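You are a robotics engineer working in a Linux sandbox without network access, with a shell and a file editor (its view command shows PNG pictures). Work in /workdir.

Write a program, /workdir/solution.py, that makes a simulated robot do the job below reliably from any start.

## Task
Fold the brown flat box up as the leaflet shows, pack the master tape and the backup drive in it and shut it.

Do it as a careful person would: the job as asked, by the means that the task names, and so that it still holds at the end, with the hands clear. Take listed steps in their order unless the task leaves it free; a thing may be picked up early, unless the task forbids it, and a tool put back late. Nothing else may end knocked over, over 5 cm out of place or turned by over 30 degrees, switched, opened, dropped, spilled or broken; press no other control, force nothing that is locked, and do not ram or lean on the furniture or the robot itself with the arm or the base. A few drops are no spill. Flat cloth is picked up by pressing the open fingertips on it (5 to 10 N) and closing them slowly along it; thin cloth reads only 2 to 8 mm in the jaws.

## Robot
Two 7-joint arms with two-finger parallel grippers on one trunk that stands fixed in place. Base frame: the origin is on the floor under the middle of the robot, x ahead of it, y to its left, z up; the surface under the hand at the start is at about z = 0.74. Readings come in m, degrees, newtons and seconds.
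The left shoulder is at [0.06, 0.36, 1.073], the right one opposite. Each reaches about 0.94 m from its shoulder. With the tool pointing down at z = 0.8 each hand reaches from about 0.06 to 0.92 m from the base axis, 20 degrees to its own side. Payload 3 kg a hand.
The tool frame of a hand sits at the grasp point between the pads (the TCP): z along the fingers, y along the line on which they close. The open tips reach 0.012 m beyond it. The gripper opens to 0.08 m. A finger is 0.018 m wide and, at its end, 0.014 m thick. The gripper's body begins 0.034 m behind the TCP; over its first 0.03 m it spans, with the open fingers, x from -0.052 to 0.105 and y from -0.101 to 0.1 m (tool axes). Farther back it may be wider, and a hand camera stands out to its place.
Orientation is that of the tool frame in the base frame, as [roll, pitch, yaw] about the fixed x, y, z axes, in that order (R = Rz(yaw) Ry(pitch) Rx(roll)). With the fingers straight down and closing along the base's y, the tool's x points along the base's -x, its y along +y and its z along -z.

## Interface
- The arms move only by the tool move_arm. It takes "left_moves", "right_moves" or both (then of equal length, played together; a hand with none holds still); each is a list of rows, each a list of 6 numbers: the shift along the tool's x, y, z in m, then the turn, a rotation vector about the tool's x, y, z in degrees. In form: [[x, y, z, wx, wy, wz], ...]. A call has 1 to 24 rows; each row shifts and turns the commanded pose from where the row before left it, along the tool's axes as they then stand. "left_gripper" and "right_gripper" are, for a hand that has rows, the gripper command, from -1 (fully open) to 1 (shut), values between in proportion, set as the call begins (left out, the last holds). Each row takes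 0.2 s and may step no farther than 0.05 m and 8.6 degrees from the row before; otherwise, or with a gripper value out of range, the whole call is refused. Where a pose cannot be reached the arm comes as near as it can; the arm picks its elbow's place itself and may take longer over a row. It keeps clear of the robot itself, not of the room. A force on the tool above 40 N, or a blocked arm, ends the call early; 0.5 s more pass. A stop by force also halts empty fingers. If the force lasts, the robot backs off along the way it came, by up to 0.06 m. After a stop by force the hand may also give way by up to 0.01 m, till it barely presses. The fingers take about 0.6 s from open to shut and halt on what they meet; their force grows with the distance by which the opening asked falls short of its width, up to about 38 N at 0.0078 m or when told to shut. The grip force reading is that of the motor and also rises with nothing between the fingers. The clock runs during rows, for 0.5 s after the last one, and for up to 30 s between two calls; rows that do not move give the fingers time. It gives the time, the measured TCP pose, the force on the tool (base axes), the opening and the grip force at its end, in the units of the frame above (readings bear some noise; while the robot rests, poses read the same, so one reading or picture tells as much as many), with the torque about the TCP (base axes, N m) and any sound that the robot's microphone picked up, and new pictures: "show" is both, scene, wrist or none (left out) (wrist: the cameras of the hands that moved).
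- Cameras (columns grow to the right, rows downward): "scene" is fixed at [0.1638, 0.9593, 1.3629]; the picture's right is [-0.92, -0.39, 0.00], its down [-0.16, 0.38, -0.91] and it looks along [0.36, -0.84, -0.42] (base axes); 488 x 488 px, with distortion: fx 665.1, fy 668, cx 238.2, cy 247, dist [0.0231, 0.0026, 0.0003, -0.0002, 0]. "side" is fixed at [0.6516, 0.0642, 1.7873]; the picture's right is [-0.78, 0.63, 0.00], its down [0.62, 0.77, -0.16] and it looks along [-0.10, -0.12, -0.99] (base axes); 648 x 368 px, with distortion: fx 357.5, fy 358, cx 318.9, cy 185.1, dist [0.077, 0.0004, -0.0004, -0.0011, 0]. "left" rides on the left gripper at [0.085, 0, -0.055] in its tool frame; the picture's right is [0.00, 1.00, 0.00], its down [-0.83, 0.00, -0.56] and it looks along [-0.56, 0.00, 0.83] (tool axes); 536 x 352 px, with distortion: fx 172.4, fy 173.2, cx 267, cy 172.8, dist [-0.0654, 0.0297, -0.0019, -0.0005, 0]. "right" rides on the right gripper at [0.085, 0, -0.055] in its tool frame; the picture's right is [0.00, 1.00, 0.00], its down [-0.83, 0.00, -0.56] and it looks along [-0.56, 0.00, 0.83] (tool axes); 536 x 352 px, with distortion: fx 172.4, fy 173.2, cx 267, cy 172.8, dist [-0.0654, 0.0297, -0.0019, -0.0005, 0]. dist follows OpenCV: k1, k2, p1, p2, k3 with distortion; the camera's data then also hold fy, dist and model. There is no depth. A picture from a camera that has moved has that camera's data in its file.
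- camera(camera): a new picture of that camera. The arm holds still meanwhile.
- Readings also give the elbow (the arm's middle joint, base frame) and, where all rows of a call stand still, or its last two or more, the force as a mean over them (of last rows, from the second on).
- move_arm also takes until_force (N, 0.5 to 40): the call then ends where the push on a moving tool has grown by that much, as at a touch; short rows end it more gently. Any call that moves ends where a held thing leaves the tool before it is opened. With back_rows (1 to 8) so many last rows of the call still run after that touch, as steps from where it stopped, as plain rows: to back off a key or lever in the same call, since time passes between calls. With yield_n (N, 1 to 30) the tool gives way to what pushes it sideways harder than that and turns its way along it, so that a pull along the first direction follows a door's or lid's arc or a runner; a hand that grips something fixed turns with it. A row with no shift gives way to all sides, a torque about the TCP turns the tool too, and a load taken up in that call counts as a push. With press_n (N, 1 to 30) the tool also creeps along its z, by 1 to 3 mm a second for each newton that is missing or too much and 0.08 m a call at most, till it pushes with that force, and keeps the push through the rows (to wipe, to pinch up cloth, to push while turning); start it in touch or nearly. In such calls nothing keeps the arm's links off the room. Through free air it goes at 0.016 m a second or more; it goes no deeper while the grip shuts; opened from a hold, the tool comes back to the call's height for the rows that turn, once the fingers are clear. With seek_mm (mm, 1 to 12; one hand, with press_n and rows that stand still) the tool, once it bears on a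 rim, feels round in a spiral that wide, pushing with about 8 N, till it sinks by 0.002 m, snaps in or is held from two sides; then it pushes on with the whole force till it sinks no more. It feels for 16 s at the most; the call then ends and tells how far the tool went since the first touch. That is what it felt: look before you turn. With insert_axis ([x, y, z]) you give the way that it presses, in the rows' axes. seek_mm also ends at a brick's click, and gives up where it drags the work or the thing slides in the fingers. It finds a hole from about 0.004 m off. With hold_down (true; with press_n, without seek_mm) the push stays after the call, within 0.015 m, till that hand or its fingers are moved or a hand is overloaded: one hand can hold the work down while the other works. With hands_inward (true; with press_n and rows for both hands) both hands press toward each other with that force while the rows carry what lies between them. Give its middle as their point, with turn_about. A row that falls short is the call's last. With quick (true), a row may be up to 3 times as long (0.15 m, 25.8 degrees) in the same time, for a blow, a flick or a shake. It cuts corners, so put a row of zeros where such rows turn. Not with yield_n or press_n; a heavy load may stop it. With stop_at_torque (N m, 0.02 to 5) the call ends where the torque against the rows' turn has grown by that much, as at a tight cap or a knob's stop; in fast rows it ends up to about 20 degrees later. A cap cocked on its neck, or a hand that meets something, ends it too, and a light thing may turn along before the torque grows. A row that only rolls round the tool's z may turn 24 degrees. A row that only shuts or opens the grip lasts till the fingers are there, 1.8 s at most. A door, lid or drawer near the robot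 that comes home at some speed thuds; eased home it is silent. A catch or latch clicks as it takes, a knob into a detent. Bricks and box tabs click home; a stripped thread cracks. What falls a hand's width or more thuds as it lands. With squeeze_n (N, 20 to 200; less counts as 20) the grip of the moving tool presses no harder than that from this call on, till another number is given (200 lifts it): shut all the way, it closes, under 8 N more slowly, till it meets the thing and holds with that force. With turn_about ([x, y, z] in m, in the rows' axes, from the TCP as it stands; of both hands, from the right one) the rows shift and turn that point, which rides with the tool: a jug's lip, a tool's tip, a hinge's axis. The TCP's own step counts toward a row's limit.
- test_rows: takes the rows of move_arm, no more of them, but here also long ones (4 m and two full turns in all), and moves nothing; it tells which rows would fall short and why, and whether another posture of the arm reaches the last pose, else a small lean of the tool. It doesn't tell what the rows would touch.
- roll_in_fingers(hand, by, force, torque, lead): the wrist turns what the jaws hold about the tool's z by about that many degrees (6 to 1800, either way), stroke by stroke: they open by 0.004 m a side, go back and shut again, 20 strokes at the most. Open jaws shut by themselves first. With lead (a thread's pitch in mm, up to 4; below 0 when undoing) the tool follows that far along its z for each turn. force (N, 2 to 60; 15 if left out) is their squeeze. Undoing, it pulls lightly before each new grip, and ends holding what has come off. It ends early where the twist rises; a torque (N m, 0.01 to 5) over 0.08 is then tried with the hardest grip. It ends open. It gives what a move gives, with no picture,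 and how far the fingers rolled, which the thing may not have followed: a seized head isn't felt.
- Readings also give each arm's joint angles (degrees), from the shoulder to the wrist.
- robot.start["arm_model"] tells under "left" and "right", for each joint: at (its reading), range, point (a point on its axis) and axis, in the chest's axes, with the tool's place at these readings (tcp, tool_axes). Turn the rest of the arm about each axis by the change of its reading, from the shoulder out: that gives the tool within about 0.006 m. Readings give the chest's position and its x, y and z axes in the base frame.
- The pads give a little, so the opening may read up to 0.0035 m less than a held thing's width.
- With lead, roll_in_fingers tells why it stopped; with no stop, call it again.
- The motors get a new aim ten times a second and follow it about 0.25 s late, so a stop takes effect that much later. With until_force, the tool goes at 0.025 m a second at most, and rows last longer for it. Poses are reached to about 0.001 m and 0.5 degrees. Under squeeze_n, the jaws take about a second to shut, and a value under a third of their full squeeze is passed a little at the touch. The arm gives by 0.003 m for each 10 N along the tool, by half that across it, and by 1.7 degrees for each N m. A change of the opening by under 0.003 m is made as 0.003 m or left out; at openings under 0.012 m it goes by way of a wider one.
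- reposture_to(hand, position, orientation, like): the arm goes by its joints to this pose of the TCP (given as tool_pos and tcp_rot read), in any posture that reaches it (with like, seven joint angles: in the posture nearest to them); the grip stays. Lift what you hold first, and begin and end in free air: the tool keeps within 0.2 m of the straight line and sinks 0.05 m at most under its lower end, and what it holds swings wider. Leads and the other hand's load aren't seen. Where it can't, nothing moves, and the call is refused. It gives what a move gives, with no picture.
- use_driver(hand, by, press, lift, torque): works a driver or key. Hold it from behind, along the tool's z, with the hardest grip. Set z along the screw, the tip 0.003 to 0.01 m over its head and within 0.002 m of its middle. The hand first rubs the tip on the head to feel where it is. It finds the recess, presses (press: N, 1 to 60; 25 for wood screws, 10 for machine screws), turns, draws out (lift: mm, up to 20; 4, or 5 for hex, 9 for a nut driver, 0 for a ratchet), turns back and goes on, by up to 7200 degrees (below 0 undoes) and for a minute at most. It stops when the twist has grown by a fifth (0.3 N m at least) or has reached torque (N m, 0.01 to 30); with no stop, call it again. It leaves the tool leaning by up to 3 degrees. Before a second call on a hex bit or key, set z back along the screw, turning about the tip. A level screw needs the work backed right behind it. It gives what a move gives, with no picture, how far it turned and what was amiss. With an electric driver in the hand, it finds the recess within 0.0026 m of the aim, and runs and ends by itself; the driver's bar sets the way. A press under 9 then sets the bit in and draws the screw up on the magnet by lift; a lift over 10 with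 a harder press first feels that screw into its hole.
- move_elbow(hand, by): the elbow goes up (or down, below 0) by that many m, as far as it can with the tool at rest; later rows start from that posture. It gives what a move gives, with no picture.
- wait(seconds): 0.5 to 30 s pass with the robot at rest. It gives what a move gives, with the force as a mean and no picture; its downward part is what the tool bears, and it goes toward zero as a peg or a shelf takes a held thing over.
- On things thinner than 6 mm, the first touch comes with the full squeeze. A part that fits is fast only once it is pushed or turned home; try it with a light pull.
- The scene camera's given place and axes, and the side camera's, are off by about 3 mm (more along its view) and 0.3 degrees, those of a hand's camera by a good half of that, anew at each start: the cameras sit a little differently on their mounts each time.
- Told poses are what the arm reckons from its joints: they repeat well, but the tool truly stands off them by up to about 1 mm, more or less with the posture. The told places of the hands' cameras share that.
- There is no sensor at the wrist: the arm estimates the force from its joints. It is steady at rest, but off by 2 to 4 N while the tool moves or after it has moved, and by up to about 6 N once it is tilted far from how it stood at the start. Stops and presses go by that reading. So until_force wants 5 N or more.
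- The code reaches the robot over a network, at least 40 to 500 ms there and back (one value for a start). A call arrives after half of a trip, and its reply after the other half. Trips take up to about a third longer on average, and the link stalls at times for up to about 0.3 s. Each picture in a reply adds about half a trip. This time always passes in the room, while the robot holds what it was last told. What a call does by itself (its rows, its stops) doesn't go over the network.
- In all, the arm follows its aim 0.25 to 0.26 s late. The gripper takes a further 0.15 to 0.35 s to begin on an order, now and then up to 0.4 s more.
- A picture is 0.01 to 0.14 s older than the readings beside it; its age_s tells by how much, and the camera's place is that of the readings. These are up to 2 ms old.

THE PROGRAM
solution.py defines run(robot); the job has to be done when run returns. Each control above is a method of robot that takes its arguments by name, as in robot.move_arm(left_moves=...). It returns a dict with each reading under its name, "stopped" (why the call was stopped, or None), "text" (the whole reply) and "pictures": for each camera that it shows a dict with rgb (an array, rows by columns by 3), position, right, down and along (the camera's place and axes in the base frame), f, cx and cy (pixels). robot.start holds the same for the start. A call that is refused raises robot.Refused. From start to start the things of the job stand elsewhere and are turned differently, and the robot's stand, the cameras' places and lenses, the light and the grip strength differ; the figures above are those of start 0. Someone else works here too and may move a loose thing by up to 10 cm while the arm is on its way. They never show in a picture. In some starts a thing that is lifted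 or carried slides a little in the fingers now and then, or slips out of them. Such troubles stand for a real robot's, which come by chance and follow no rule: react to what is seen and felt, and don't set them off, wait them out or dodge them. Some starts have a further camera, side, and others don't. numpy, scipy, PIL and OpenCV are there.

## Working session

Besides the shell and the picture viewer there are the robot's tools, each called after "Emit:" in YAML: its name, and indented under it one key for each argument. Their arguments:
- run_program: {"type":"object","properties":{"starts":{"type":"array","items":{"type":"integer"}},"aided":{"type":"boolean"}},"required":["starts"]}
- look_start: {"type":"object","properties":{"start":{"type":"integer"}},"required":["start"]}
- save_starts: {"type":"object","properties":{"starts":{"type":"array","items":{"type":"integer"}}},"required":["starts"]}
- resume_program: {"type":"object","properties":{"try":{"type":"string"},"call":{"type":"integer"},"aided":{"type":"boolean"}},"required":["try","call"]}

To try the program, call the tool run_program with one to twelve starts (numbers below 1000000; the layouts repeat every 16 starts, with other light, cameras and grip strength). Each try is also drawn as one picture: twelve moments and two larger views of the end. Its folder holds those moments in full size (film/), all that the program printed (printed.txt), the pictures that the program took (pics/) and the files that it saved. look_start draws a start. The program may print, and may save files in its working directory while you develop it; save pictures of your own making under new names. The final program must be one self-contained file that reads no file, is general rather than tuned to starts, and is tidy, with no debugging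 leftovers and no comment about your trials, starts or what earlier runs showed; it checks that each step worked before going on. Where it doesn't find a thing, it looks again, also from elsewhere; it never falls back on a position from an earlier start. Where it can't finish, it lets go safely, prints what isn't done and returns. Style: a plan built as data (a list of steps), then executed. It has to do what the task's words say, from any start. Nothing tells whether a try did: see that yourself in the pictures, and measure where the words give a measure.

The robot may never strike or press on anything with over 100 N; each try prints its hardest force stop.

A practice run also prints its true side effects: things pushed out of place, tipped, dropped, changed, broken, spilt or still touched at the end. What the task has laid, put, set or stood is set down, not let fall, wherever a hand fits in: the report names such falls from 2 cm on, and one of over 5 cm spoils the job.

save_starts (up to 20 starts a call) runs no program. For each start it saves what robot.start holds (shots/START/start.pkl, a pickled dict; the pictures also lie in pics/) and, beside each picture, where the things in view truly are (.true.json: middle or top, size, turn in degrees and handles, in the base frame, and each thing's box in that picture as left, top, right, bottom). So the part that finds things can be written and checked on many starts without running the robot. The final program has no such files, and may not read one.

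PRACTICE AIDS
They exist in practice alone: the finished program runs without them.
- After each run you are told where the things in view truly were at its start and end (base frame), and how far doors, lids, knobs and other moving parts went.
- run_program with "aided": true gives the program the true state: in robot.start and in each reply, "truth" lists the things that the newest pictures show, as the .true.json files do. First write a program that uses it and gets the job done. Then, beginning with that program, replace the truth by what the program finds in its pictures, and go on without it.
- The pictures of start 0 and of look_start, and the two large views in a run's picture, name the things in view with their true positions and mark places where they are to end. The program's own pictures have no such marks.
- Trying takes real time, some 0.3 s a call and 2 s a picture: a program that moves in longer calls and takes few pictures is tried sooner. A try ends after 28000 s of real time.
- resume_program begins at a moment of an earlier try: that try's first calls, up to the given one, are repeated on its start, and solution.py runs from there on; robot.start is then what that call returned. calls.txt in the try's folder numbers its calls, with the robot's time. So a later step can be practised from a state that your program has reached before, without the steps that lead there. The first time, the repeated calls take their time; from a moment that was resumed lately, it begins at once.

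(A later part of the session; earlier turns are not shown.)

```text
truly, parts that move: brown flat box right back ear turns from 90 (shut) to 0 (open) degrees: 0 at the start, -78.9 to 162 on the way, 89.4 at the end; brown flat box right lid wing turns from 90 (shut) to 0 (open) degrees: 0 at the start, -0.1 to 172 on the way, 94.6 at the end; brown flat box back wall turns from 90 (shut) to 0 (open) degrees: -0 at the start, -0.2 to 90.6 on the way, 87.6 at the end; brown flat box lid turns from 90 (shut) to 0 (open) degrees: 0 at the start, -0.1 to 93 on the way, 93 at the end; brown flat box right side turns from 90 (shut) to 0 (open) degrees: 0 at the start, 0 to 161.5 on the way, 90 at the end; brown flat box lid flap turns from 90 (shut) to 0 (open) degrees: 0 at the start, 0 to 114.2 on the way, 86.7 at the end; brown flat box left lid wing turns from 90 (shut) to 0 (open) degrees: 0 at the start, 0 to 172 on the way, 90.2 at the end; brown flat box left back ear turns from 90 (shut) to 0 (open) degrees: 0 at the start, -78.9 to 160.4 on the way, 89.3 at the end
look over the table
choose where to fold
move the master tape out of the way
move the backup drive out of the way
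feel the table with the right hand
feel the table with the left hand
calibrate the cameras
fold up the left side
fold up the right side
turn in the right front ear
turn in the right back ear
turn in the left front ear
turn in the left back ear
crease the inner wall
raise the front wall
lock the inner wall in its slots
fold up the flap
fold up the left wing
fold up the right wing
raise the back wall
pack the master tape
pack the backup drive
shut the lid
the box is packed and shut

start 211: the program ran to its end; ended at 1369 s after 648 calls; force stops 1, the hardest at 40 N; side effects: none; picture: runs/124_start211/film.png
truly, at the start (base frame, m): brown flat box middle [0.509, -0.211, 0.741], turned -103.0 degrees; master tape middle [0.421, 0.037, 0.748], turned -40.0 degrees; brown flat box inside top [0.511, -0.212, 0.743], turned -103.0 degrees; backup drive middle [0.578, 0.004, 0.749], turned -110.0 degrees; yellow key cap middle [0.528, 0.126, 0.747], turned -78.0 degrees; white strip knob middle [0.528, 0.178, 0.749], turned -65.0 degrees; brown strip knob middle [0.468, 0.126, 0.749], turned -80.0 degrees; orange fader cap middle [0.468, 0.178, 0.748], turned -105.0 degrees; green strip knob middle [0.528, 0.23, 0.749], turned -45.0 degrees; red key cap middle [0.468, 0.23, 0.747], turned -78.0 degrees; purple strip knob middle [0.408, 0.178, 0.749], turned -110.0 degrees; leaflet middle [0.595, -0.616, 0.873], turned -95.0 degrees; brown strip knob middle [0.408, 0.23, 0.749], turned -125.0 degrees; brown flat box right side middle [0.486, -0.317, 0.741], turned to 0.0 degrees (shut 90.0, open 0.0); brown flat box right back ear middle [0.581, -0.338, 0.741], turned to 0.0 degrees (shut 90.0, open 0.0); brown flat box left side middle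 [0.533, -0.106, 0.741], turned to 0.0 degrees (shut 90.0, open 0.0)
truly, at the end (base frame, m): brown flat box middle [0.516, -0.106, 0.741], turned -35.0 degrees; master tape middle [0.48, -0.084, 0.751], turned 55.0 degrees; brown flat box inside top [0.517, -0.105, 0.743], turned -35.0 degrees; backup drive middle [0.543, -0.121, 0.752], turned 53.0 degrees; channel strip plinth middle [0.463, 0.49, 0.782], turned -90.0 degrees; channel strip hood middle [0.583, 0.49, 0.765], turned -90.0 degrees; brown strip knob middle [0.408, 0.23, 0.749], turned -125.0 degrees; leaflet middle [0.595, -0.616, 0.873], turned -95.0 degrees; red key cap middle [0.468, 0.23, 0.747], turned -78.0 degrees; brown flat box wall top middle [0.474, -0.166, 0.785], turned to 82.2 degrees (shut 90.0, open 0.0); green strip knob middle [0.528, 0.23, 0.749], turned -45.0 degrees; brown flat box right front ear middle [0.523, -0.2, 0.763], turned to 89.5 degrees (shut 90.0, open 0.0); purple strip knob middle [0.408, 0.178, 0.749], turned -110.0 degrees; brown flat box front wall middle [0.472, -0.169, 0.763], turned to 89.4 degrees (shut 90.0, open 0.0); brown flat box inner wall middle [0.476, -0.163, 0.764], turned to 96.7 degrees (shut 90.0, open 0.0); orange fader cap middle [0.468, 0.178, 0.748], turned -105.0 degrees
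truly, parts that move: brown flat box right side turns from 90 (shut) to 0 (open) degrees: 0 at the start, -0.1 to 161.8 on the way, 89.4 at the end; brown flat box right back ear turns from 90 (shut) to 0 (open) degrees: 0 at the start, -78.8 to 161.5 on the way, 89.4 at the end; brown flat box left side turns from 90 (shut) to 0 (open) degrees: 0 at the start, 0 to 161.6 on the way, 89.3 at the end; brown flat box right front ear turns from 90 (shut) to 0 (open) degrees: -0 at the start, -78.9 to 160 on the way, 89.5 at the end; brown flat box right lid wing turns from 90 (shut) to 0 (open) degrees: 0 at the start, -0.1 to 172 on the way, 95.1 at the end; brown flat box back wall turns from 90 (shut) to 0 (open) degrees: -0 at the start, -0.2 to 90.6 on the way, 88.5 at the end; brown flat box inner wall turns from 90 (shut) to 0 (open) degrees: 0 at the start, 0 to 154.6 on the way, 96.7 at the end; brown flat box wall top turns from 90 (shut) to 0 (open) degrees: -0 at the start, -0 to 84.7 on the way, 82.2 at the end
look over the table
choose where to fold
move the master tape out of the way
move the backup drive out of the way
feel the table with the right hand
feel the table with the left hand
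calibrate the cameras
fold up the left side
fold up the right side
  the right hand stopped in row 6 (right hand): the force on the tool passed its limit at 40 N (the readings are from after the stop); the commanded pose is now the measured one
fold up the right side
turn in the right front ear
turn in the right back ear
turn in the left front ear
turn in the left back ear
crease the inner wall
raise the front wall
lock the inner wall in its slots
fold up the flap
fold up the left wing
fold up the right wing
raise the back wall
pack the master tape
  a finger came down on something beside the master tape
pack the master tape
pack the backup drive
shut the lid
the box is packed and shut

start 224: the program ran to its end; ended at 1130 s after 550 calls; force stops 0; side effects: none; picture: runs/124_start224/film.png
truly, at the start (base frame, m): brown flat box middle [0.578, -0.058, 0.741], turned -84.0 degrees; master tape middle [0.588, 0.163, 0.748], turned -59.0 degrees; brown flat box inside top [0.58, -0.058, 0.743], turned -84.0 degrees; backup drive middle [0.759, 0.183, 0.749], turned 74.0 degrees; brown strip knob middle [0.618, 0.326, 0.749], turned -80.0 degrees; purple strip knob middle [0.558, 0.378, 0.749], turned -110.0 degrees; orange fader cap middle [0.618, 0.378, 0.748], turned -105.0 degrees; yellow key cap middle [0.678, 0.326, 0.747], turned -78.0 degrees; brown strip knob middle [0.558, 0.43, 0.749], turned -125.0 degrees; white strip knob middle [0.678, 0.378, 0.749], turned -65.0 degrees; red key cap middle [0.618, 0.43, 0.747], turned -78.0 degrees; green strip knob middle [0.678, 0.43, 0.749], turned -45.0 degrees; brown flat box right front ear middle [0.49, -0.177, 0.741], turned to -0.0 degrees (shut 90.0, open 0.0); brown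 flat box right side middle [0.59, -0.166, 0.741], turned to 0.0 degrees (shut 90.0, open 0.0); brown flat box right back ear middle [0.687, -0.154, 0.741], turned to 0.0 degrees (shut 90.0, open 0.0); brown flat box front wall middle [0.48, -0.069, 0.741], turned to -0.0 degrees (shut 90.0, open 0.0)
truly, at the end (base frame, m): brown flat box middle [0.517, -0.026, 0.741], turned -55.0 degrees; master tape middle [0.49, 0.007, 0.751], turned 34.0 degrees; brown flat box inside top [0.519, -0.025, 0.743], turned -55.0 degrees; backup drive middle [0.536, -0.051, 0.752], turned -145.0 degrees; brown strip knob middle [0.558, 0.43, 0.749], turned -125.0 degrees; purple strip knob middle [0.558, 0.378, 0.749], turned -110.0 degrees; red key cap middle [0.618, 0.43, 0.747], turned -78.0 degrees; orange fader cap middle [0.618, 0.378, 0.748], turned -105.0 degrees; brown strip knob middle [0.618, 0.326, 0.749], turned -80.0 degrees; green strip knob middle [0.678, 0.43, 0.749], turned -45.0 degrees; white strip knob middle [0.678, 0.378, 0.749], turned -65.0 degrees
truly, parts that move: brown flat box right front ear turns from 90 (shut) to 0 (open) degrees: -0 at the start, -78.9 to 158.5 on the way, 89.6 at the end; brown flat box right side turns from 90 (shut) to 0 (open) degrees: 0 at the start, -0.1 to 161.9 on the way, 90.2 at the end; brown flat box right back ear turns from 90 (shut) to 0 (open) degrees: 0 at the start, -78.8 to 158.6 on the way, 89.5 at the end; brown flat box front wall turns from 90 (shut) to 0 (open) degrees: -0 at the start, -0.3 to 90.7 on the way, 89.5 at the end; brown flat box wall top turns from 90 (shut) to 0 (open) degrees: -0 at the start, -0 to 79.5 on the way, 77 at the end; brown flat box inner wall turns from 90 (shut) to 0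 (open) degrees: 0 at the start, 0 to 154.6 on the way, 101.8 at the end; brown flat box back wall turns from 90 (shut) to 0 (open) degrees: -0 at the start, -0.7 to 90.6 on the way, 88.9 at the end; brown flat box left front ear turns from 90 (shut) to 0 (open) degrees: -0 at the start, -78.8 to 157.6 on the way, 89.6 at the end
look over the table
choose where to fold
move the master tape out of the way
move the backup drive out of the way
feel the table with the right hand
feel the table with the left hand
calibrate the cameras
fold up the left side
fold up the right side
turn in the right front ear
turn in the right back ear
turn in the left front ear
turn in the left back ear
crease the inner wall
raise the front wall
lock the inner wall in its slots
fold up the flap
fold up the left wing
fold up the right wing
raise the back wall
pack the master tape
pack the backup drive
  the backup drive slipped out
pack the backup drive
shut the lid
the box is packed and shut

start 225: the program ran to its end; ended at 1096 s after 561 calls; force stops 0; side effects: none; picture: runs/124_start225/film.png
truly, at the start (base frame, m): brown flat box middle [0.517, -0.051, 0.741], turned -124.0 degrees; master tape middle [0.708, 0.113, 0.748], turned 129.0 degrees; brown flat box inside top [0.519, -0.052, 0.743], turned -124.0 degrees; backup drive middle [0.48, 0.165, 0.749], turned -7.0 degrees; brown flat box right lid wing middle [0.622, -0.241, 0.741], turned to 0.0 degrees (shut 90.0, open 0.0); brown flat box right back ear middle [0.537, -0.195, 0.741], turned to 0.0 degrees (shut 90.0, open 0.0); brown flat box lid middle [0.675, -0.159, 0.741], turned to 0.0 degrees (shut 90.0, open 0.0); brown flat box back wall middle [0.598, -0.106, 0.741], turned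 to -0.0 degrees (shut 90.0, open 0.0); brown flat box right side middle [0.456, -0.14, 0.741], turned to 0.0 degrees (shut 90.0, open 0.0); white strip knob middle [0.528, 0.278, 0.749], turned -65.0 degrees; green strip knob middle [0.528, 0.33, 0.749], turned -45.0 degrees; brown flat box lid flap middle [0.748, -0.208, 0.741], turned to 0.0 degrees (shut 90.0, open 0.0); yellow key cap middle [0.528, 0.226, 0.747], turned -78.0 degrees; orange fader cap middle [0.468, 0.278, 0.748], turned -105.0 degrees; leaflet middle [0.69, -0.522, 0.873], turned -102.0 degrees; red key cap middle [0.468, 0.33, 0.747], turned -78.0 degrees
truly, at the end (base frame, m): brown flat box middle [0.482, 0.001, 0.741], turned -50.0 degrees; master tape middle [0.452, 0.033, 0.751], turned -141.0 degrees; brown flat box inside top [0.483, 0.003, 0.743], turned -50.0 degrees; backup drive middle [0.508, -0.031, 0.752], turned 38.0 degrees; brown strip knob middle [0.408, 0.33, 0.749], turned -125.0 degrees; red key cap middle [0.468, 0.33, 0.747], turned -78.0 degrees; purple strip knob middle [0.408, 0.278, 0.749], turned -110.0 degrees; orange fader cap middle [0.468, 0.278, 0.748], turned -105.0 degrees; green strip knob middle [0.528, 0.33, 0.749], turned -45.0 degrees; channel strip plinth middle [0.463, 0.59, 0.782], turned -90.0 degrees; white strip knob middle [0.528, 0.278, 0.749], turned -65.0 degrees; brown strip knob middle [0.468, 0.226, 0.749], turned -80.0 degrees; channel strip hood middle [0.583, 0.59, 0.765], turned -90.0 degrees; leaflet middle [0.69, -0.522, 0.873], turned -102.0 degrees; yellow key cap middle [0.528, 0.226, 0.747], turned -78.0 degrees
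truly, parts that move: brown flat box right lid wing turns from 90 (shut) to 0 (open) degrees: 0 at the start, -0.1 to 172 on the way, 94.7 at the end; brown flat box right back ear turns from 90 (shut) to 0 (open) degrees: 0 at the start, -78.9 to 161.5 on the way, 89.4 at the end; brown flat box lid turns from 90 (shut) to 0 (open) degrees: 0 at the start, -0.1 to 92.3 on the way, 92.3 at the end; brown flat box back wall turns from 90 (shut) to 0 (open) degrees: -0 at the start, -0.4 to 90.6 on the way, 88.2 at the end; brown flat box right side turns from 90 (shut) to 0 (open) degrees: 0 at the start, -0.1 to 161.9 on the way, 89.9 at the end; brown flat box lid flap turns from 90 (shut) to 0 (open) degrees: 0 at the start, 0 to 114.4 on the way, 87.5 at the end; brown flat box left lid wing turns from 90 (shut) to 0 (open) degrees: 0 at the start, -0.1 to 172 on the way, 91 at the end; brown flat box right front ear turns from 90 (shut) to 0 (open) degrees: -0 at the start, -78.9 to 161.3 on the way, 89.6 at the end
look over the table
choose where to fold
move the master tape out of the way
move the backup drive out of the way
feel the table with the right hand
feel the table with the left hand
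calibrate the cameras
fold up the left side
fold up the right side
turn in the right front ear
turn in the right back ear
turn in the left front ear
turn in the left back ear
crease the inner wall
raise the front wall
lock the inner wall in its slots
fold up the flap
fold up the left wing
fold up the right wing
raise the back wall
pack the master tape
pack the backup drive
shut the lid
the box is packed and shut

start 226: the program ran to its end; ended at 1321 s after 626 calls; force stops 1, the hardest at 40 N; side effects: none; picture: runs/124_start226/film.png
truly, at the start (base frame, m): brown flat box middle [0.468, -0.133, 0.741], turned -87.0 degrees; master tape middle [0.426, 0.209, 0.748], turned 96.0 degrees; brown flat box inside top [0.47, -0.132, 0.743], turned -87.0 degrees; backup drive middle [0.634, 0.104, 0.749], turned -165.0 degrees; brown flat box right back ear middle [0.571, -0.236, 0.741], turned to 0.0 degrees (shut 90.0, open 0.0); brown flat box back wall middle [0.567, -0.128, 0.741], turned to -0.0 degrees (shut 90.0, open 0.0); brown flat box right lid wing middle [0.667, -0.222, 0.741], turned to 0.0 degrees (shut 90.0, open 0.0); brown flat box right side middle [0.474, -0.241, 0.741], turned to 0.0 degrees (shut 90.0, open 0.0); brown flat box lid middle [0.66, -0.124, 0.741], turned to 0.0 degrees (shut 90.0, open 0.0); white strip knob middle [0.578, 0.278, 0.749], turned -65.0 degrees; yellow key cap middle [0.578, 0.226, 0.747], turned -78.0 degrees; green strip knob middle [0.578, 0.33, 0.749], turned -45.0 degrees; brown flat box left back ear middle [0.561, -0.02, 0.741], turned to 0.0 degrees (shut 90.0, open 0.0); orange fader cap middle [0.518, 0.278, 0.748], turned -105.0 degrees; brown strip knob middle [0.518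, 0.226, 0.749], turned -80.0 degrees; brown flat box lid flap middle [0.748, -0.119, 0.741], turned to 0.0 degrees (shut 90.0, open 0.0)
truly, at the end (base frame, m): brown flat box middle [0.495, -0.027, 0.741], turned -60.0 degrees; master tape middle [0.471, 0.008, 0.751], turned -150.0 degrees; brown flat box inside top [0.496, -0.026, 0.743], turned -60.0 degrees; backup drive middle [0.51, -0.055, 0.752], turned 30.0 degrees; brown strip knob middle [0.458, 0.33, 0.749], turned -125.0 degrees; purple strip knob middle [0.458, 0.278, 0.749], turned -110.0 degrees; red key cap middle [0.518, 0.33, 0.747], turned -78.0 degrees; orange fader cap middle [0.518, 0.278, 0.748], turned -105.0 degrees; channel strip plinth middle [0.513, 0.59, 0.782], turned -90.0 degrees; green strip knob middle [0.578, 0.33, 0.749], turned -45.0 degrees; leaflet middle [0.679, -0.532, 0.873], turned -101.0 degrees; brown strip knob middle [0.518, 0.226, 0.749], turned -80.0 degrees; white strip knob middle [0.578, 0.278, 0.749], turned -65.0 degrees; yellow key cap middle [0.578, 0.226, 0.747], turned -78.0 degrees; channel strip hood middle [0.633, 0.59, 0.765], turned -90.0 degrees; brown flat box right front ear middle [0.461, -0.115, 0.763], turned to 89.5 degrees (shut 90.0, open 0.0)
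truly, parts that move: brown flat box right back ear turns from 90 (shut) to 0 (open) degrees: 0 at the start, -78.9 to 158.6 on the way, 89.4 at the end; brown flat box back wall turns from 90 (shut) to 0 (open) degrees: -0 at the start, -0.3 to 90.6 on the way, 88.3 at the end; brown flat box right lid wing turns from 90 (shut) to 0 (open) degrees: 0 at the start, -0.1 to 172 on the way, 95.4 at the end; brown flat box right side turns from 90 (shut) to 0 (open) degrees: 0 at the start, -0.1 to 161.6 on the way, 90.2 at the end; brown flat box lid turns from 90 (shut) to 0 (open) degrees: 0 at the start, -0.1 to 91.9 on the way, 91.9 at the end; brown flat box left back ear turns from 90 (shut) to 0 (open) degrees: 0 at the start, -78.9 to 159 on the way, 89.4 at the end; brown flat box lid flap turns from 90 (shut) to 0 (open) degrees: 0 at the start, 0 to 116.5 on the way, 87.8 at the end; brown flat box left lid wing turns from 90 (shut) to 0 (open) degrees: 0 at the start, 0 to 172 on the way, 91 at the end
look over the table
choose where to fold
move the master tape out of the way
  a finger came down on something beside the master tape
move the master tape out of the way
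move the backup drive out of the way
feel the table with the right hand
feel the table with the left hand
calibrate the cameras
fold up the left side
  the left hand stopped in row 6 (left hand): the force on the tool passed its limit at 40 N (the readings are from after the stop); the commanded pose is now the measured one
fold up the left side
fold up the right side
turn in the right front ear
turn in the right back ear
turn in the left front ear
turn in the left back ear
crease the inner wall
raise the front wall
lock the inner wall in its slots
fold up the flap
fold up the left wing
fold up the right wing
raise the back wall
pack the master tape
  the master tape slipped out
pack the master tape
pack the backup drive
  the backup drive slipped out
pack the backup drive
shut the lid
the box is packed and shut

start 227: the program ran to its end; ended at 1187 s after 602 calls; force stops 2, the hardest at 40 N; side effects: none; picture: runs/124_start227/film.png
truly, at the start (base frame, m): brown flat box middle [0.509, -0.211, 0.741], turned -103.0 degrees; master tape middle [0.421, 0.037, 0.748], turned -40.0 degrees; brown flat box inside top [0.511, -0.212, 0.743], turned -103.0 degrees; backup drive middle [0.578, 0.004, 0.749], turned -110.0 degrees; brown flat box right side middle [0.486, -0.317, 0.741], turned to 0.0 degrees (shut 90.0, open 0.0); brown strip knob middle [0.468, 0.126, 0.749], turned -80.0 degrees; leaflet middle [0.595, -0.616, 0.873], turned -95.0 degrees; brown flat box right back ear middle [0.581, -0.338, 0.741], turned to 0.0 degrees (shut 90.0, open 0.0); yellow key cap middle [0.528, 0.126, 0.747], turned -78.0 degrees; orange fader cap middle [0.468, 0.178, 0.748], turned -105.0 degrees; white strip knob middle [0.528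, 0.178, 0.749], turned -65.0 degrees; purple strip knob middle [0.408, 0.178, 0.749], turned -110.0 degrees; brown flat box right front ear middle [0.388, -0.294, 0.741], turned to -0.0 degrees (shut 90.0, open 0.0); red key cap middle [0.468, 0.23, 0.747], turned -78.0 degrees; green strip knob middle [0.528, 0.23, 0.749], turned -45.0 degrees; brown flat box right lid wing middle [0.677, -0.35, 0.741], turned to 0.0 degrees (shut 90.0, open 0.0)
truly, at the end (base frame, m): brown flat box middle [0.518, -0.108, 0.741], turned -35.0 degrees; master tape middle [0.483, -0.088, 0.751], turned 55.0 degrees; brown flat box inside top [0.519, -0.106, 0.743], turned -35.0 degrees; backup drive middle [0.558, -0.132, 0.752], turned 52.0 degrees; channel strip plinth middle [0.463, 0.49, 0.782], turned -90.0 degrees; channel strip hood middle [0.583, 0.49, 0.765], turned -90.0 degrees; brown strip knob middle [0.408, 0.23, 0.749], turned -125.0 degrees; leaflet middle [0.595, -0.616, 0.873], turned -95.0 degrees; red key cap middle [0.468, 0.23, 0.747], turned -78.0 degrees; brown flat box wall top middle [0.476, -0.168, 0.785], turned to 83.6 degrees (shut 90.0, open 0.0); green strip knob middle [0.528, 0.23, 0.749], turned -45.0 degrees; brown flat box right front ear middle [0.525, -0.202, 0.763], turned to 89.5 degrees (shut 90.0, open 0.0); purple strip knob middle [0.408, 0.178, 0.749], turned -110.0 degrees; brown flat box front wall middle [0.474, -0.171, 0.763], turned to 89.3 degrees (shut 90.0, open 0.0); brown flat box inner wall middle [0.479, -0.165, 0.764], turned to 95.3 degrees (shut 90.0, open 0.0); brown flat box lid flap middle [0.481, -0.162, 0.764], turned to 86.4 degrees (shut 90.0, open 0.0)
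truly, parts that move: brown flat box right side turns from 90 (shut) to 0 (open) degrees: 0 at the start, -0.1 to 161.9 on the way, 89.5 at the end; brown flat box right back ear turns from 90 (shut) to 0 (open) degrees: 0 at the start, -78.9 to 162.8 on the way, 89.4 at the end; brown flat box right front ear turns from 90 (shut) to 0 (open) degrees: -0 at the start, -78.8 to 161.4 on the way, 89.5 at the end; brown flat box right lid wing turns from 90 (shut) to 0 (open) degrees: 0 at the start, -0.1 to 172 on the way, 94.7 at the end; brown flat box back wall turns from 90 (shut) to 0 (open) degrees: -0 at the start, -0.8 to 90.6 on the way, 88 at the end; brown flat box front wall turns from 90 (shut) to 0 (open) degrees: -0 at the start, -0.3 to 90.7 on the way, 89.3 at the end; brown flat box lid turns from 90 (shut) to 0 (open) degrees: 0 at the start, -0.1 to 93.4 on the way, 93.4 at the end; brown flat box wall top turns from 90 (shut) to 0 (open) degrees: -0 at the start, -0 to 86.5 on the way, 83.6 at the end
look over the table
choose where to fold
move the master tape out of the way
move the backup drive out of the way
feel the table with the right hand
feel the table with the left hand
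calibrate the cameras
fold up the left side
fold up the right side
turn in the right front ear
turn in the right back ear
turn in the left front ear
turn in the left back ear
crease the inner wall
raise the front wall
lock the inner wall in its slots
fold up the flap
fold up the left wing
fold up the right wing
raise the back wall
pack the master tape
pack the backup drive
shut the lid
the box is packed and shut

start 217: the program ran to its end; ended at 1221 s after 602 calls; force stops 0; side effects: none; picture: runs/124_start217/film.png
truly, at the start (base frame, m): brown flat box middle [0.508, -0.149, 0.741], turned 153.0 degrees; master tape middle [0.33, 0.054, 0.748], turned -43.0 degrees; brown flat box inside top [0.507, -0.15, 0.743], turned 153.0 degrees; backup drive middle [0.626, 0.068, 0.749], turned 83.0 degrees; white strip knob middle [0.528, 0.178, 0.749], turned -65.0 degrees; green strip knob middle [0.528, 0.23, 0.749], turned -45.0 degrees; yellow key cap middle [0.528, 0.126, 0.747], turned -78.0 degrees; brown flat box back wall middle [0.463, -0.236, 0.741], turned to -0.0 degrees (shut 90.0, open 0.0); orange fader cap middle [0.468, 0.178, 0.748], turned -105.0 degrees; red key cap middle [0.468, 0.23, 0.747], turned -78.0 degrees; brown flat box left back ear middle [0.56, -0.285, 0.741], turned to 0.0 degrees (shut 90.0, open 0.0); brown strip knob middle [0.468, 0.126, 0.749], turned -80.0 degrees; brown flat box left side middle [0.604, -0.198, 0.741], turned to 0.0 degrees (shut 90.0, open 0.0); brown flat box lid middle [0.421, -0.319, 0.741], turned to 0.0 degrees (shut 90.0, open 0.0); brown flat box left lid wing middle [0.508, -0.366, 0.741], turned to 0.0 degrees (shut 90.0, open 0.0); purple strip knob middle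 [0.408, 0.178, 0.749], turned -110.0 degrees
truly, at the end (base frame, m): brown flat box middle [0.516, -0.083, 0.741], turned -40.0 degrees; master tape middle [0.485, -0.057, 0.751], turned -130.0 degrees; brown flat box inside top [0.517, -0.082, 0.743], turned -40.0 degrees; backup drive middle [0.539, -0.098, 0.752], turned 47.0 degrees; channel strip plinth middle [0.463, 0.49, 0.782], turned -90.0 degrees; channel strip hood middle [0.583, 0.49, 0.765], turned -90.0 degrees; brown strip knob middle [0.408, 0.23, 0.749], turned -125.0 degrees; red key cap middle [0.468, 0.23, 0.747], turned -78.0 degrees; green strip knob middle [0.528, 0.23, 0.749], turned -45.0 degrees; purple strip knob middle [0.408, 0.178, 0.749], turned -110.0 degrees; brown flat box wall top middle [0.469, -0.139, 0.785], turned to 82.4 degrees (shut 90.0, open 0.0); brown flat box right front ear middle [0.514, -0.177, 0.763], turned to 89.5 degrees (shut 90.0, open 0.0); orange fader cap middle [0.468, 0.178, 0.748], turned -105.0 degrees; leaflet middle [0.653, -0.635, 0.873], turned -102.0 degrees; brown flat box front wall middle [0.467, -0.142, 0.763], turned to 89.4 degrees (shut 90.0, open 0.0); brown flat box inner wall middle [0.471, -0.136, 0.764], turned to 96.6 degrees (shut 90.0, open 0.0)
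truly, parts that move: brown flat box back wall turns from 90 (shut) to 0 (open) degrees: -0 at the start, -0.4 to 90.6 on the way, 88.5 at the end; brown flat box left back ear turns from 90 (shut) to 0 (open) degrees: 0 at the start, -78.9 to 161.9 on the way, 89.4 at the end; brown flat box left side turns from 90 (shut) to 0 (open) degrees: 0 at the start, 0 to 161.5 on the way, 89.2 at the end; brown flat box lid turns from 90 (shut) to 0 (open) degrees: 0 at the start, -0.1 to 92.7 on the way, 92.7 at the end; brown flat box left lid wing turns from 90 (shut) to 0 (open) degrees: 0 at the start, 0 to 172 on the way, 89.9 at the end; brown flat box right back ear turns from 90 (shut) to 0 (open) degrees: 0 at the start, -78.9 to 161.1 on the way, 89.4 at the end; brown flat box right side turns from 90 (shut) to 0 (open) degrees: 0 at the start, -0.1 to 161.6 on the way, 89.6 at the end; brown flat box front wall turns from 90 (shut) to 0 (open) degrees: -0 at the start, -0.3 to 90.7 on the way, 89.4 at the end
look over the table
choose where to fold
move the master tape out of the way
move the backup drive out of the way
feel the table with the right hand
feel the table with the left hand
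calibrate the cameras
fold up the left side
fold up the right side
turn in the right front ear
turn in the right back ear
turn in the left front ear
turn in the left back ear
crease the inner wall
raise the front wall
lock the inner wall in its slots
fold up the flap
fold up the left wing
fold up the right wing
raise the back wall
pack the master tape
pack the backup drive
  the backup drive slipped out
pack the backup drive
shut the lid
the box is packed and shut

start 220: the program ran to its end; ended at 1341 s after 690 calls; force stops 3, the hardest at 40 N; side effects: none; picture: runs/124_start220/film.png
truly, at the start (base frame, m): brown flat box middle [0.426, -0.099, 0.741], turned -68.0 degrees; master tape middle [0.457, 0.114, 0.748], turned -167.0 degrees; brown flat box inside top [0.427, -0.099, 0.743], turned -68.0 degrees; backup drive middle [0.639, 0.129, 0.749], turned 164.0 degrees; white strip knob middle [0.528, 0.228, 0.749], turned -65.0 degrees; green strip knob middle [0.528, 0.28, 0.749], turned -45.0 degrees; brown flat box right back ear middle [0.557, -0.162, 0.741], turned to 0.0 degrees (shut 90.0, open 0.0); brown flat box right lid wing middle [0.643, -0.116, 0.741], turned to 0.0 degrees (shut 90.0, open 0.0); yellow key cap middle [0.528, 0.176, 0.747], turned -78.0 degrees; orange fader cap middle [0.468, 0.228, 0.748], turned -105.0 degrees; red key cap middle [0.468, 0.28, 0.747], turned -78.0 degrees; brown strip knob middle [0.468, 0.176, 0.749], turned -80.0 degrees; brown flat box right side middle [0.467, -0.199, 0.741], turned to 0.0 degrees (shut 90.0, open 0.0); brown flat box back wall middle [0.517, -0.062, 0.741], turned to -0.0 degrees (shut 90.0, open 0.0); purple strip knob middle [0.408, 0.228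, 0.749], turned -110.0 degrees; brown strip knob middle [0.408, 0.28, 0.749], turned -125.0 degrees
truly, at the end (base frame, m): brown flat box middle [0.505, -0.035, 0.741], turned -45.0 degrees; master tape middle [0.476, -0.006, 0.751], turned -135.0 degrees; brown flat box inside top [0.506, -0.034, 0.743], turned -45.0 degrees; backup drive middle [0.527, -0.061, 0.752], turned -134.0 degrees; channel strip plinth middle [0.463, 0.54, 0.782], turned -90.0 degrees; brown strip knob middle [0.408, 0.28, 0.749], turned -125.0 degrees; red key cap middle [0.468, 0.28, 0.747], turned -78.0 degrees; purple strip knob middle [0.408, 0.228, 0.749], turned -110.0 degrees; channel strip hood middle [0.583, 0.54, 0.765], turned -90.0 degrees; green strip knob middle [0.528, 0.28, 0.749], turned -45.0 degrees; orange fader cap middle [0.468, 0.228, 0.748], turned -105.0 degrees; white strip knob middle [0.528, 0.228, 0.749], turned -65.0 degrees; leaflet middle [0.672, -0.567, 0.873], turned -108.0 degrees; brown strip knob middle [0.468, 0.176, 0.749], turned -80.0 degrees; yellow key cap middle [0.528, 0.176, 0.747], turned -78.0 degrees; brown flat box right front ear middle [0.495, -0.129, 0.763], turned to 89.5 degrees (shut 90.0, open 0.0)
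truly, parts that move: brown flat box right back ear turns from 90 (shut) to 0 (open) degrees: 0 at the start, -78.9 to 159.1 on the way, 89.4 at the end; brown flat box right lid wing turns from 90 (shut) to 0 (open) degrees: 0 at the start, -0.1 to 172 on the way, 94.5 at the end; brown flat box right side turns from 90 (shut) to 0 (open) degrees: 0 at the start, -0.1 to 161.5 on the way, 89.8 at the end; brown flat box back wall turns from 90 (shut) to 0 (open) degrees: -0 at the start, -0.3 to 90.6 on the way, 88 at the end; brown flat box lid turns from 90 (shut) to 0 (open) degrees: 0 at the start, -0.1 to 92.7 on the way, 92.7 at the end; brown flat box lid flap turns from 90 (shut) to 0 (open) degrees: 0 at the start, 0 to 115.5 on the way, 87 at the end; brown flat box right front ear turns from 90 (shut) to 0 (open) degrees: -0 at the start, -78.9 to 158.4 on the way, 89.5 at the end; brown flat box wall top turns from 90 (shut) to 0 (open) degrees: -0 at the start, -0 to 82.7 on the way, 80.3 at the end
look over the table
choose where to fold
move the master tape out of the way
move the backup drive out of the way
feel the table with the right hand
feel the table with the left hand
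calibrate the cameras
fold up the left side
fold up the right side
turn in the right front ear
turn in the right back ear
turn in the left front ear
turn in the left back ear
crease the inner wall
  the right hand stopped in row 3 (left hand): the force on the tool passed its limit at 40 N (the readings are from after the stop); the commanded pose is now the measured one
crease the inner wall
raise the front wall
lock the inner wall in its slots
  the right hand stopped in row 2 (left hand): the force on the tool passed its limit at 40 N (the readings are from after the stop); the commanded pose is now the measured one
lock the inner wall in its slots
  the right hand stopped in row 1 (left hand): the force on the tool passed its limit at 40 N (the readings are from after the stop); the commanded pose is now the measured one
lock the inner wall in its slots
fold up the flap
fold up the left wing
fold up the right wing
raise the back wall
pack the master tape
pack the backup drive
shut the lid
the box is packed and shut

start 222: the program ran to its end; ended at 1169 s after 594 calls; force stops 1, the hardest at 40 N; side effects: none; picture: runs/124_start222/film.png
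truly, at the start (base frame, m): brown flat box middle [0.599, -0.245, 0.741], turned -76.0 degrees; master tape middle [0.457, -0.038, 0.748], turned 150.0 degrees; brown flat box inside top [0.601, -0.245, 0.743], turned -76.0 degrees; backup drive middle [0.657, 0.011, 0.749], turned 121.0 degrees; brown flat box inner wall middle [0.456, -0.282, 0.741], turned to 0.0 degrees (shut 90.0, open 0.0); brown flat box wall top middle [0.48, -0.276, 0.741], turned to -0.0 degrees (shut 90.0, open 0.0); brown flat box front wall middle [0.504, -0.269, 0.741], turned to -0.0 degrees (shut 90.0, open 0.0); brown flat box right front ear middle [0.529, -0.375, 0.741], turned to -0.0 degrees (shut 90.0, open 0.0); brown flat box left front ear middle [0.476, -0.165, 0.741], turned to -0.0 degrees (shut 90.0, open 0.0); brown strip knob middle [0.568, 0.126, 0.749], turned -80.0 degrees; purple strip knob middle [0.508, 0.178, 0.749], turned -110.0 degrees; orange fader cap middle [0.568, 0.178, 0.748], turned -105.0 degrees; yellow key cap middle [0.628, 0.126, 0.747], turned -78.0 degrees; brown strip knob middle [0.508, 0.23, 0.749], turned -125.0 degrees; brown flat box right side middle [0.626, -0.35, 0.741], turned to 0.0 degrees (shut 90.0, open 0.0); white strip knob middle [0.628, 0.178, 0.749], turned -65.0 degrees
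truly, at the end (base frame, m): brown flat box middle [0.537, -0.119, 0.741], turned -44.0 degrees; master tape middle [0.505, -0.09, 0.751], turned -135.0 degrees; brown flat box inside top [0.539, -0.118, 0.743], turned -44.0 degrees; backup drive middle [0.557, -0.139, 0.752], turned -137.0 degrees; channel strip plinth middle [0.563, 0.49, 0.782], turned -90.0 degrees; brown flat box wall top middle [0.486, -0.171, 0.785], turned to 80.6 degrees (shut 90.0, open 0.0); brown strip knob middle [0.508, 0.23, 0.749], turned -125.0 degrees; brown flat box front wall middle [0.484, -0.174, 0.763], turned to 89.4 degrees (shut 90.0, open 0.0); brown flat box inner wall middle [0.489, -0.169, 0.764], turned to 98.3 degrees (shut 90.0, open 0.0); brown flat box lid flap middle [0.492, -0.166, 0.765], turned to 85.8 degrees (shut 90.0, open 0.0); red key cap middle [0.568, 0.23, 0.747], turned -78.0 degrees; purple strip knob middle [0.508, 0.178, 0.749], turned -110.0 degrees; brown flat box left front ear middle [0.443, -0.13, 0.763], turned to 89.5 degrees (shut 90.0, open 0.0); channel strip hood middle [0.683, 0.49, 0.765], turned -90.0 degrees
truly, parts that move: brown flat box inner wall turns from 90 (shut) to 0 (open) degrees: 0 at the start, 0 to 154.6 on the way, 98.3 at the end; brown flat box wall top turns from 90 (shut) to 0 (open) degrees: -0 at the start, -0 to 81.7 on the way, 80.6 at the end; brown flat box front wall turns from 90 (shut) to 0 (open) degrees: -0 at the start, -0.3 to 90.7 on the way, 89.4 at the end; brown flat box right front ear turns from 90 (shut) to 0 (open) degrees: -0 at the start, -78.9 to 160.4 on the way, 89.5 at the end; brown flat box left front ear turns from 90 (shut) to 0 (open) degrees: -0 at the start, -78.9 to 160.2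 on the way, 89.5 at the end; brown flat box right side turns from 90 (shut) to 0 (open) degrees: 0 at the start, -0.1 to 161.5 on the way, 89.5 at the end; brown flat box left side turns from 90 (shut) to 0 (open) degrees: 0 at the start, 0 to 161.7 on the way, 89.2 at the end; brown flat box back wall turns from 90 (shut) to 0 (open) degrees: -0 at the start, -0.4 to 90.6 on the way, 87.2 at the end
look over the table
choose where to fold
move the master tape out of the way
move the backup drive out of the way
feel the table with the right hand
feel the table with the left hand
calibrate the cameras
fold up the left side
fold up the right side
turn in the right front ear
turn in the right back ear
turn in the left front ear
turn in the left back ear
crease the inner wall
  the right hand stopped in row 4 (right hand): the force on the tool passed its limit at 40 N (the readings are from after the stop); the commanded pose is now the measured one
crease the inner wall
raise the front wall
lock the inner wall in its slots
fold up the flap
fold up the left wing
fold up the right wing
raise the back wall
pack the master tape
pack the backup drive
shut the lid
the box is packed and shut

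start 230: the program ran to its end; ended at 1118 s after 585 calls; force stops 1, the hardest at 40 N; side effects: none; picture: runs/124_start230/film.png
truly, at the start (base frame, m): brown flat box middle [0.502, -0.024, 0.741], turned -88.0 degrees; master tape middle [0.463, 0.205, 0.748], turned -174.0 degrees; brown flat box inside top [0.504, -0.024, 0.743], turned -88.0 degrees; backup drive middle [0.598, 0.251, 0.749], turned 88.0 degrees; brown flat box right back ear middle [0.603, -0.129, 0.741], turned to 0.0 degrees (shut 90.0, open 0.0); brown flat box right side middle [0.505, -0.132, 0.741], turned to 0.0 degrees (shut 90.0, open 0.0); brown flat box right lid wing middle [0.699, -0.117, 0.741], turned to 0.0 degrees (shut 90.0, open 0.0); brown flat box right front ear middle [0.405, -0.135, 0.741], turned to -0.0 degrees (shut 90.0, open 0.0); brown flat box back wall middle [0.6, -0.021, 0.741], turned to -0.0 degrees (shut 90.0, open 0.0); purple strip knob middle [0.508, 0.378, 0.749], turned -110.0 degrees; brown strip knob middle [0.568, 0.326, 0.749], turned -80.0 degrees; brown strip knob middle [0.508, 0.43, 0.749], turned -125.0 degrees; orange fader cap middle [0.568, 0.378, 0.748], turned -105.0 degrees; brown flat box lid middle [0.693, -0.018, 0.741], turned to 0.0 degrees (shut 90.0, open 0.0); brown flat box front wall middle [0.404, -0.027, 0.741], turned to -0.0 degrees (shut 90.0, open 0.0); red key cap middle [0.568, 0.43, 0.747], turned -78.0 degrees
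truly, at the end (base frame, m): brown flat box middle [0.505, -0.003, 0.741], turned -60.0 degrees; master tape middle [0.481, 0.032, 0.751], turned -150.0 degrees; brown flat box inside top [0.507, -0.002, 0.743], turned -60.0 degrees; backup drive middle [0.523, -0.029, 0.752], turned 30.0 degrees; brown strip knob middle [0.508, 0.43, 0.749], turned -125.0 degrees; purple strip knob middle [0.508, 0.378, 0.749], turned -110.0 degrees; red key cap middle [0.568, 0.43, 0.747], turned -78.0 degrees; orange fader cap middle [0.568, 0.378, 0.748], turned -105.0 degrees; brown strip knob middle [0.568, 0.326, 0.749], turned -80.0 degrees; green strip knob middle [0.628, 0.43, 0.749], turned -45.0 degrees; white strip knob middle [0.628, 0.378, 0.749], turned -65.0 degrees; yellow key cap middle [0.628, 0.326, 0.747], turned -78.0 degrees; leaflet middle [0.753, -0.423, 0.873], turned -101.0 degrees
truly, parts that move: brown flat box right back ear turns from 90 (shut) to 0 (open) degrees: 0 at the start, -78.9 to 160 on the way, 89.4 at the end; brown flat box right side turns from 90 (shut) to 0 (open) degrees: 0 at the start, -0.1 to 161.7 on the way, 90 at the end; brown flat box right lid wing turns from 90 (shut) to 0 (open) degrees: 0 at the start, -0.1 to 172 on the way, 94.7 at the end; brown flat box right front ear turns from 90 (shut) to 0 (open) degrees: -0 at the start, -78.9 to 160.8 on the way, 89.6 at the end; brown flat box back wall turns from 90 (shut) to 0 (open) degrees: -0 at the start, -0.6 to 90.6 on the way, 88.5 at the end; brown flat box lid turns from 90 (shut) to 0 (open) degrees: 0 at the start, -0.1 to 93.4 on the way, 93.4 at the end; brown flat box front wall turns from 90 (shut) to 0 (open) degrees: -0 at the start, -0.3 to 90.8 on the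 way, 89.5 at the end; brown flat box wall top turns from 90 (shut) to 0 (open) degrees: -0 at the start, -0 to 79.2 on the way, 78.6 at the end
look over the table
choose where to fold
move the master tape out of the way
move the backup drive out of the way
feel the table with the right hand
feel the table with the left hand
calibrate the cameras
fold up the left side
  the left hand stopped in row 6 (left hand): the force on the tool passed its limit at 40 N (the readings are from after the stop); the commanded pose is now the measured one
fold up the left side
fold up the right side
turn in the right front ear
turn in the right back ear
turn in the left front ear
turn in the left back ear
crease the inner wall
raise the front wall
lock the inner wall in its slots
fold up the flap
fold up the left wing
fold up the right wing
raise the back wall
pack the master tape
  a finger came down on something beside the master tape
pack the master tape
pack the backup drive
shut the lid
the box is packed and shut
```

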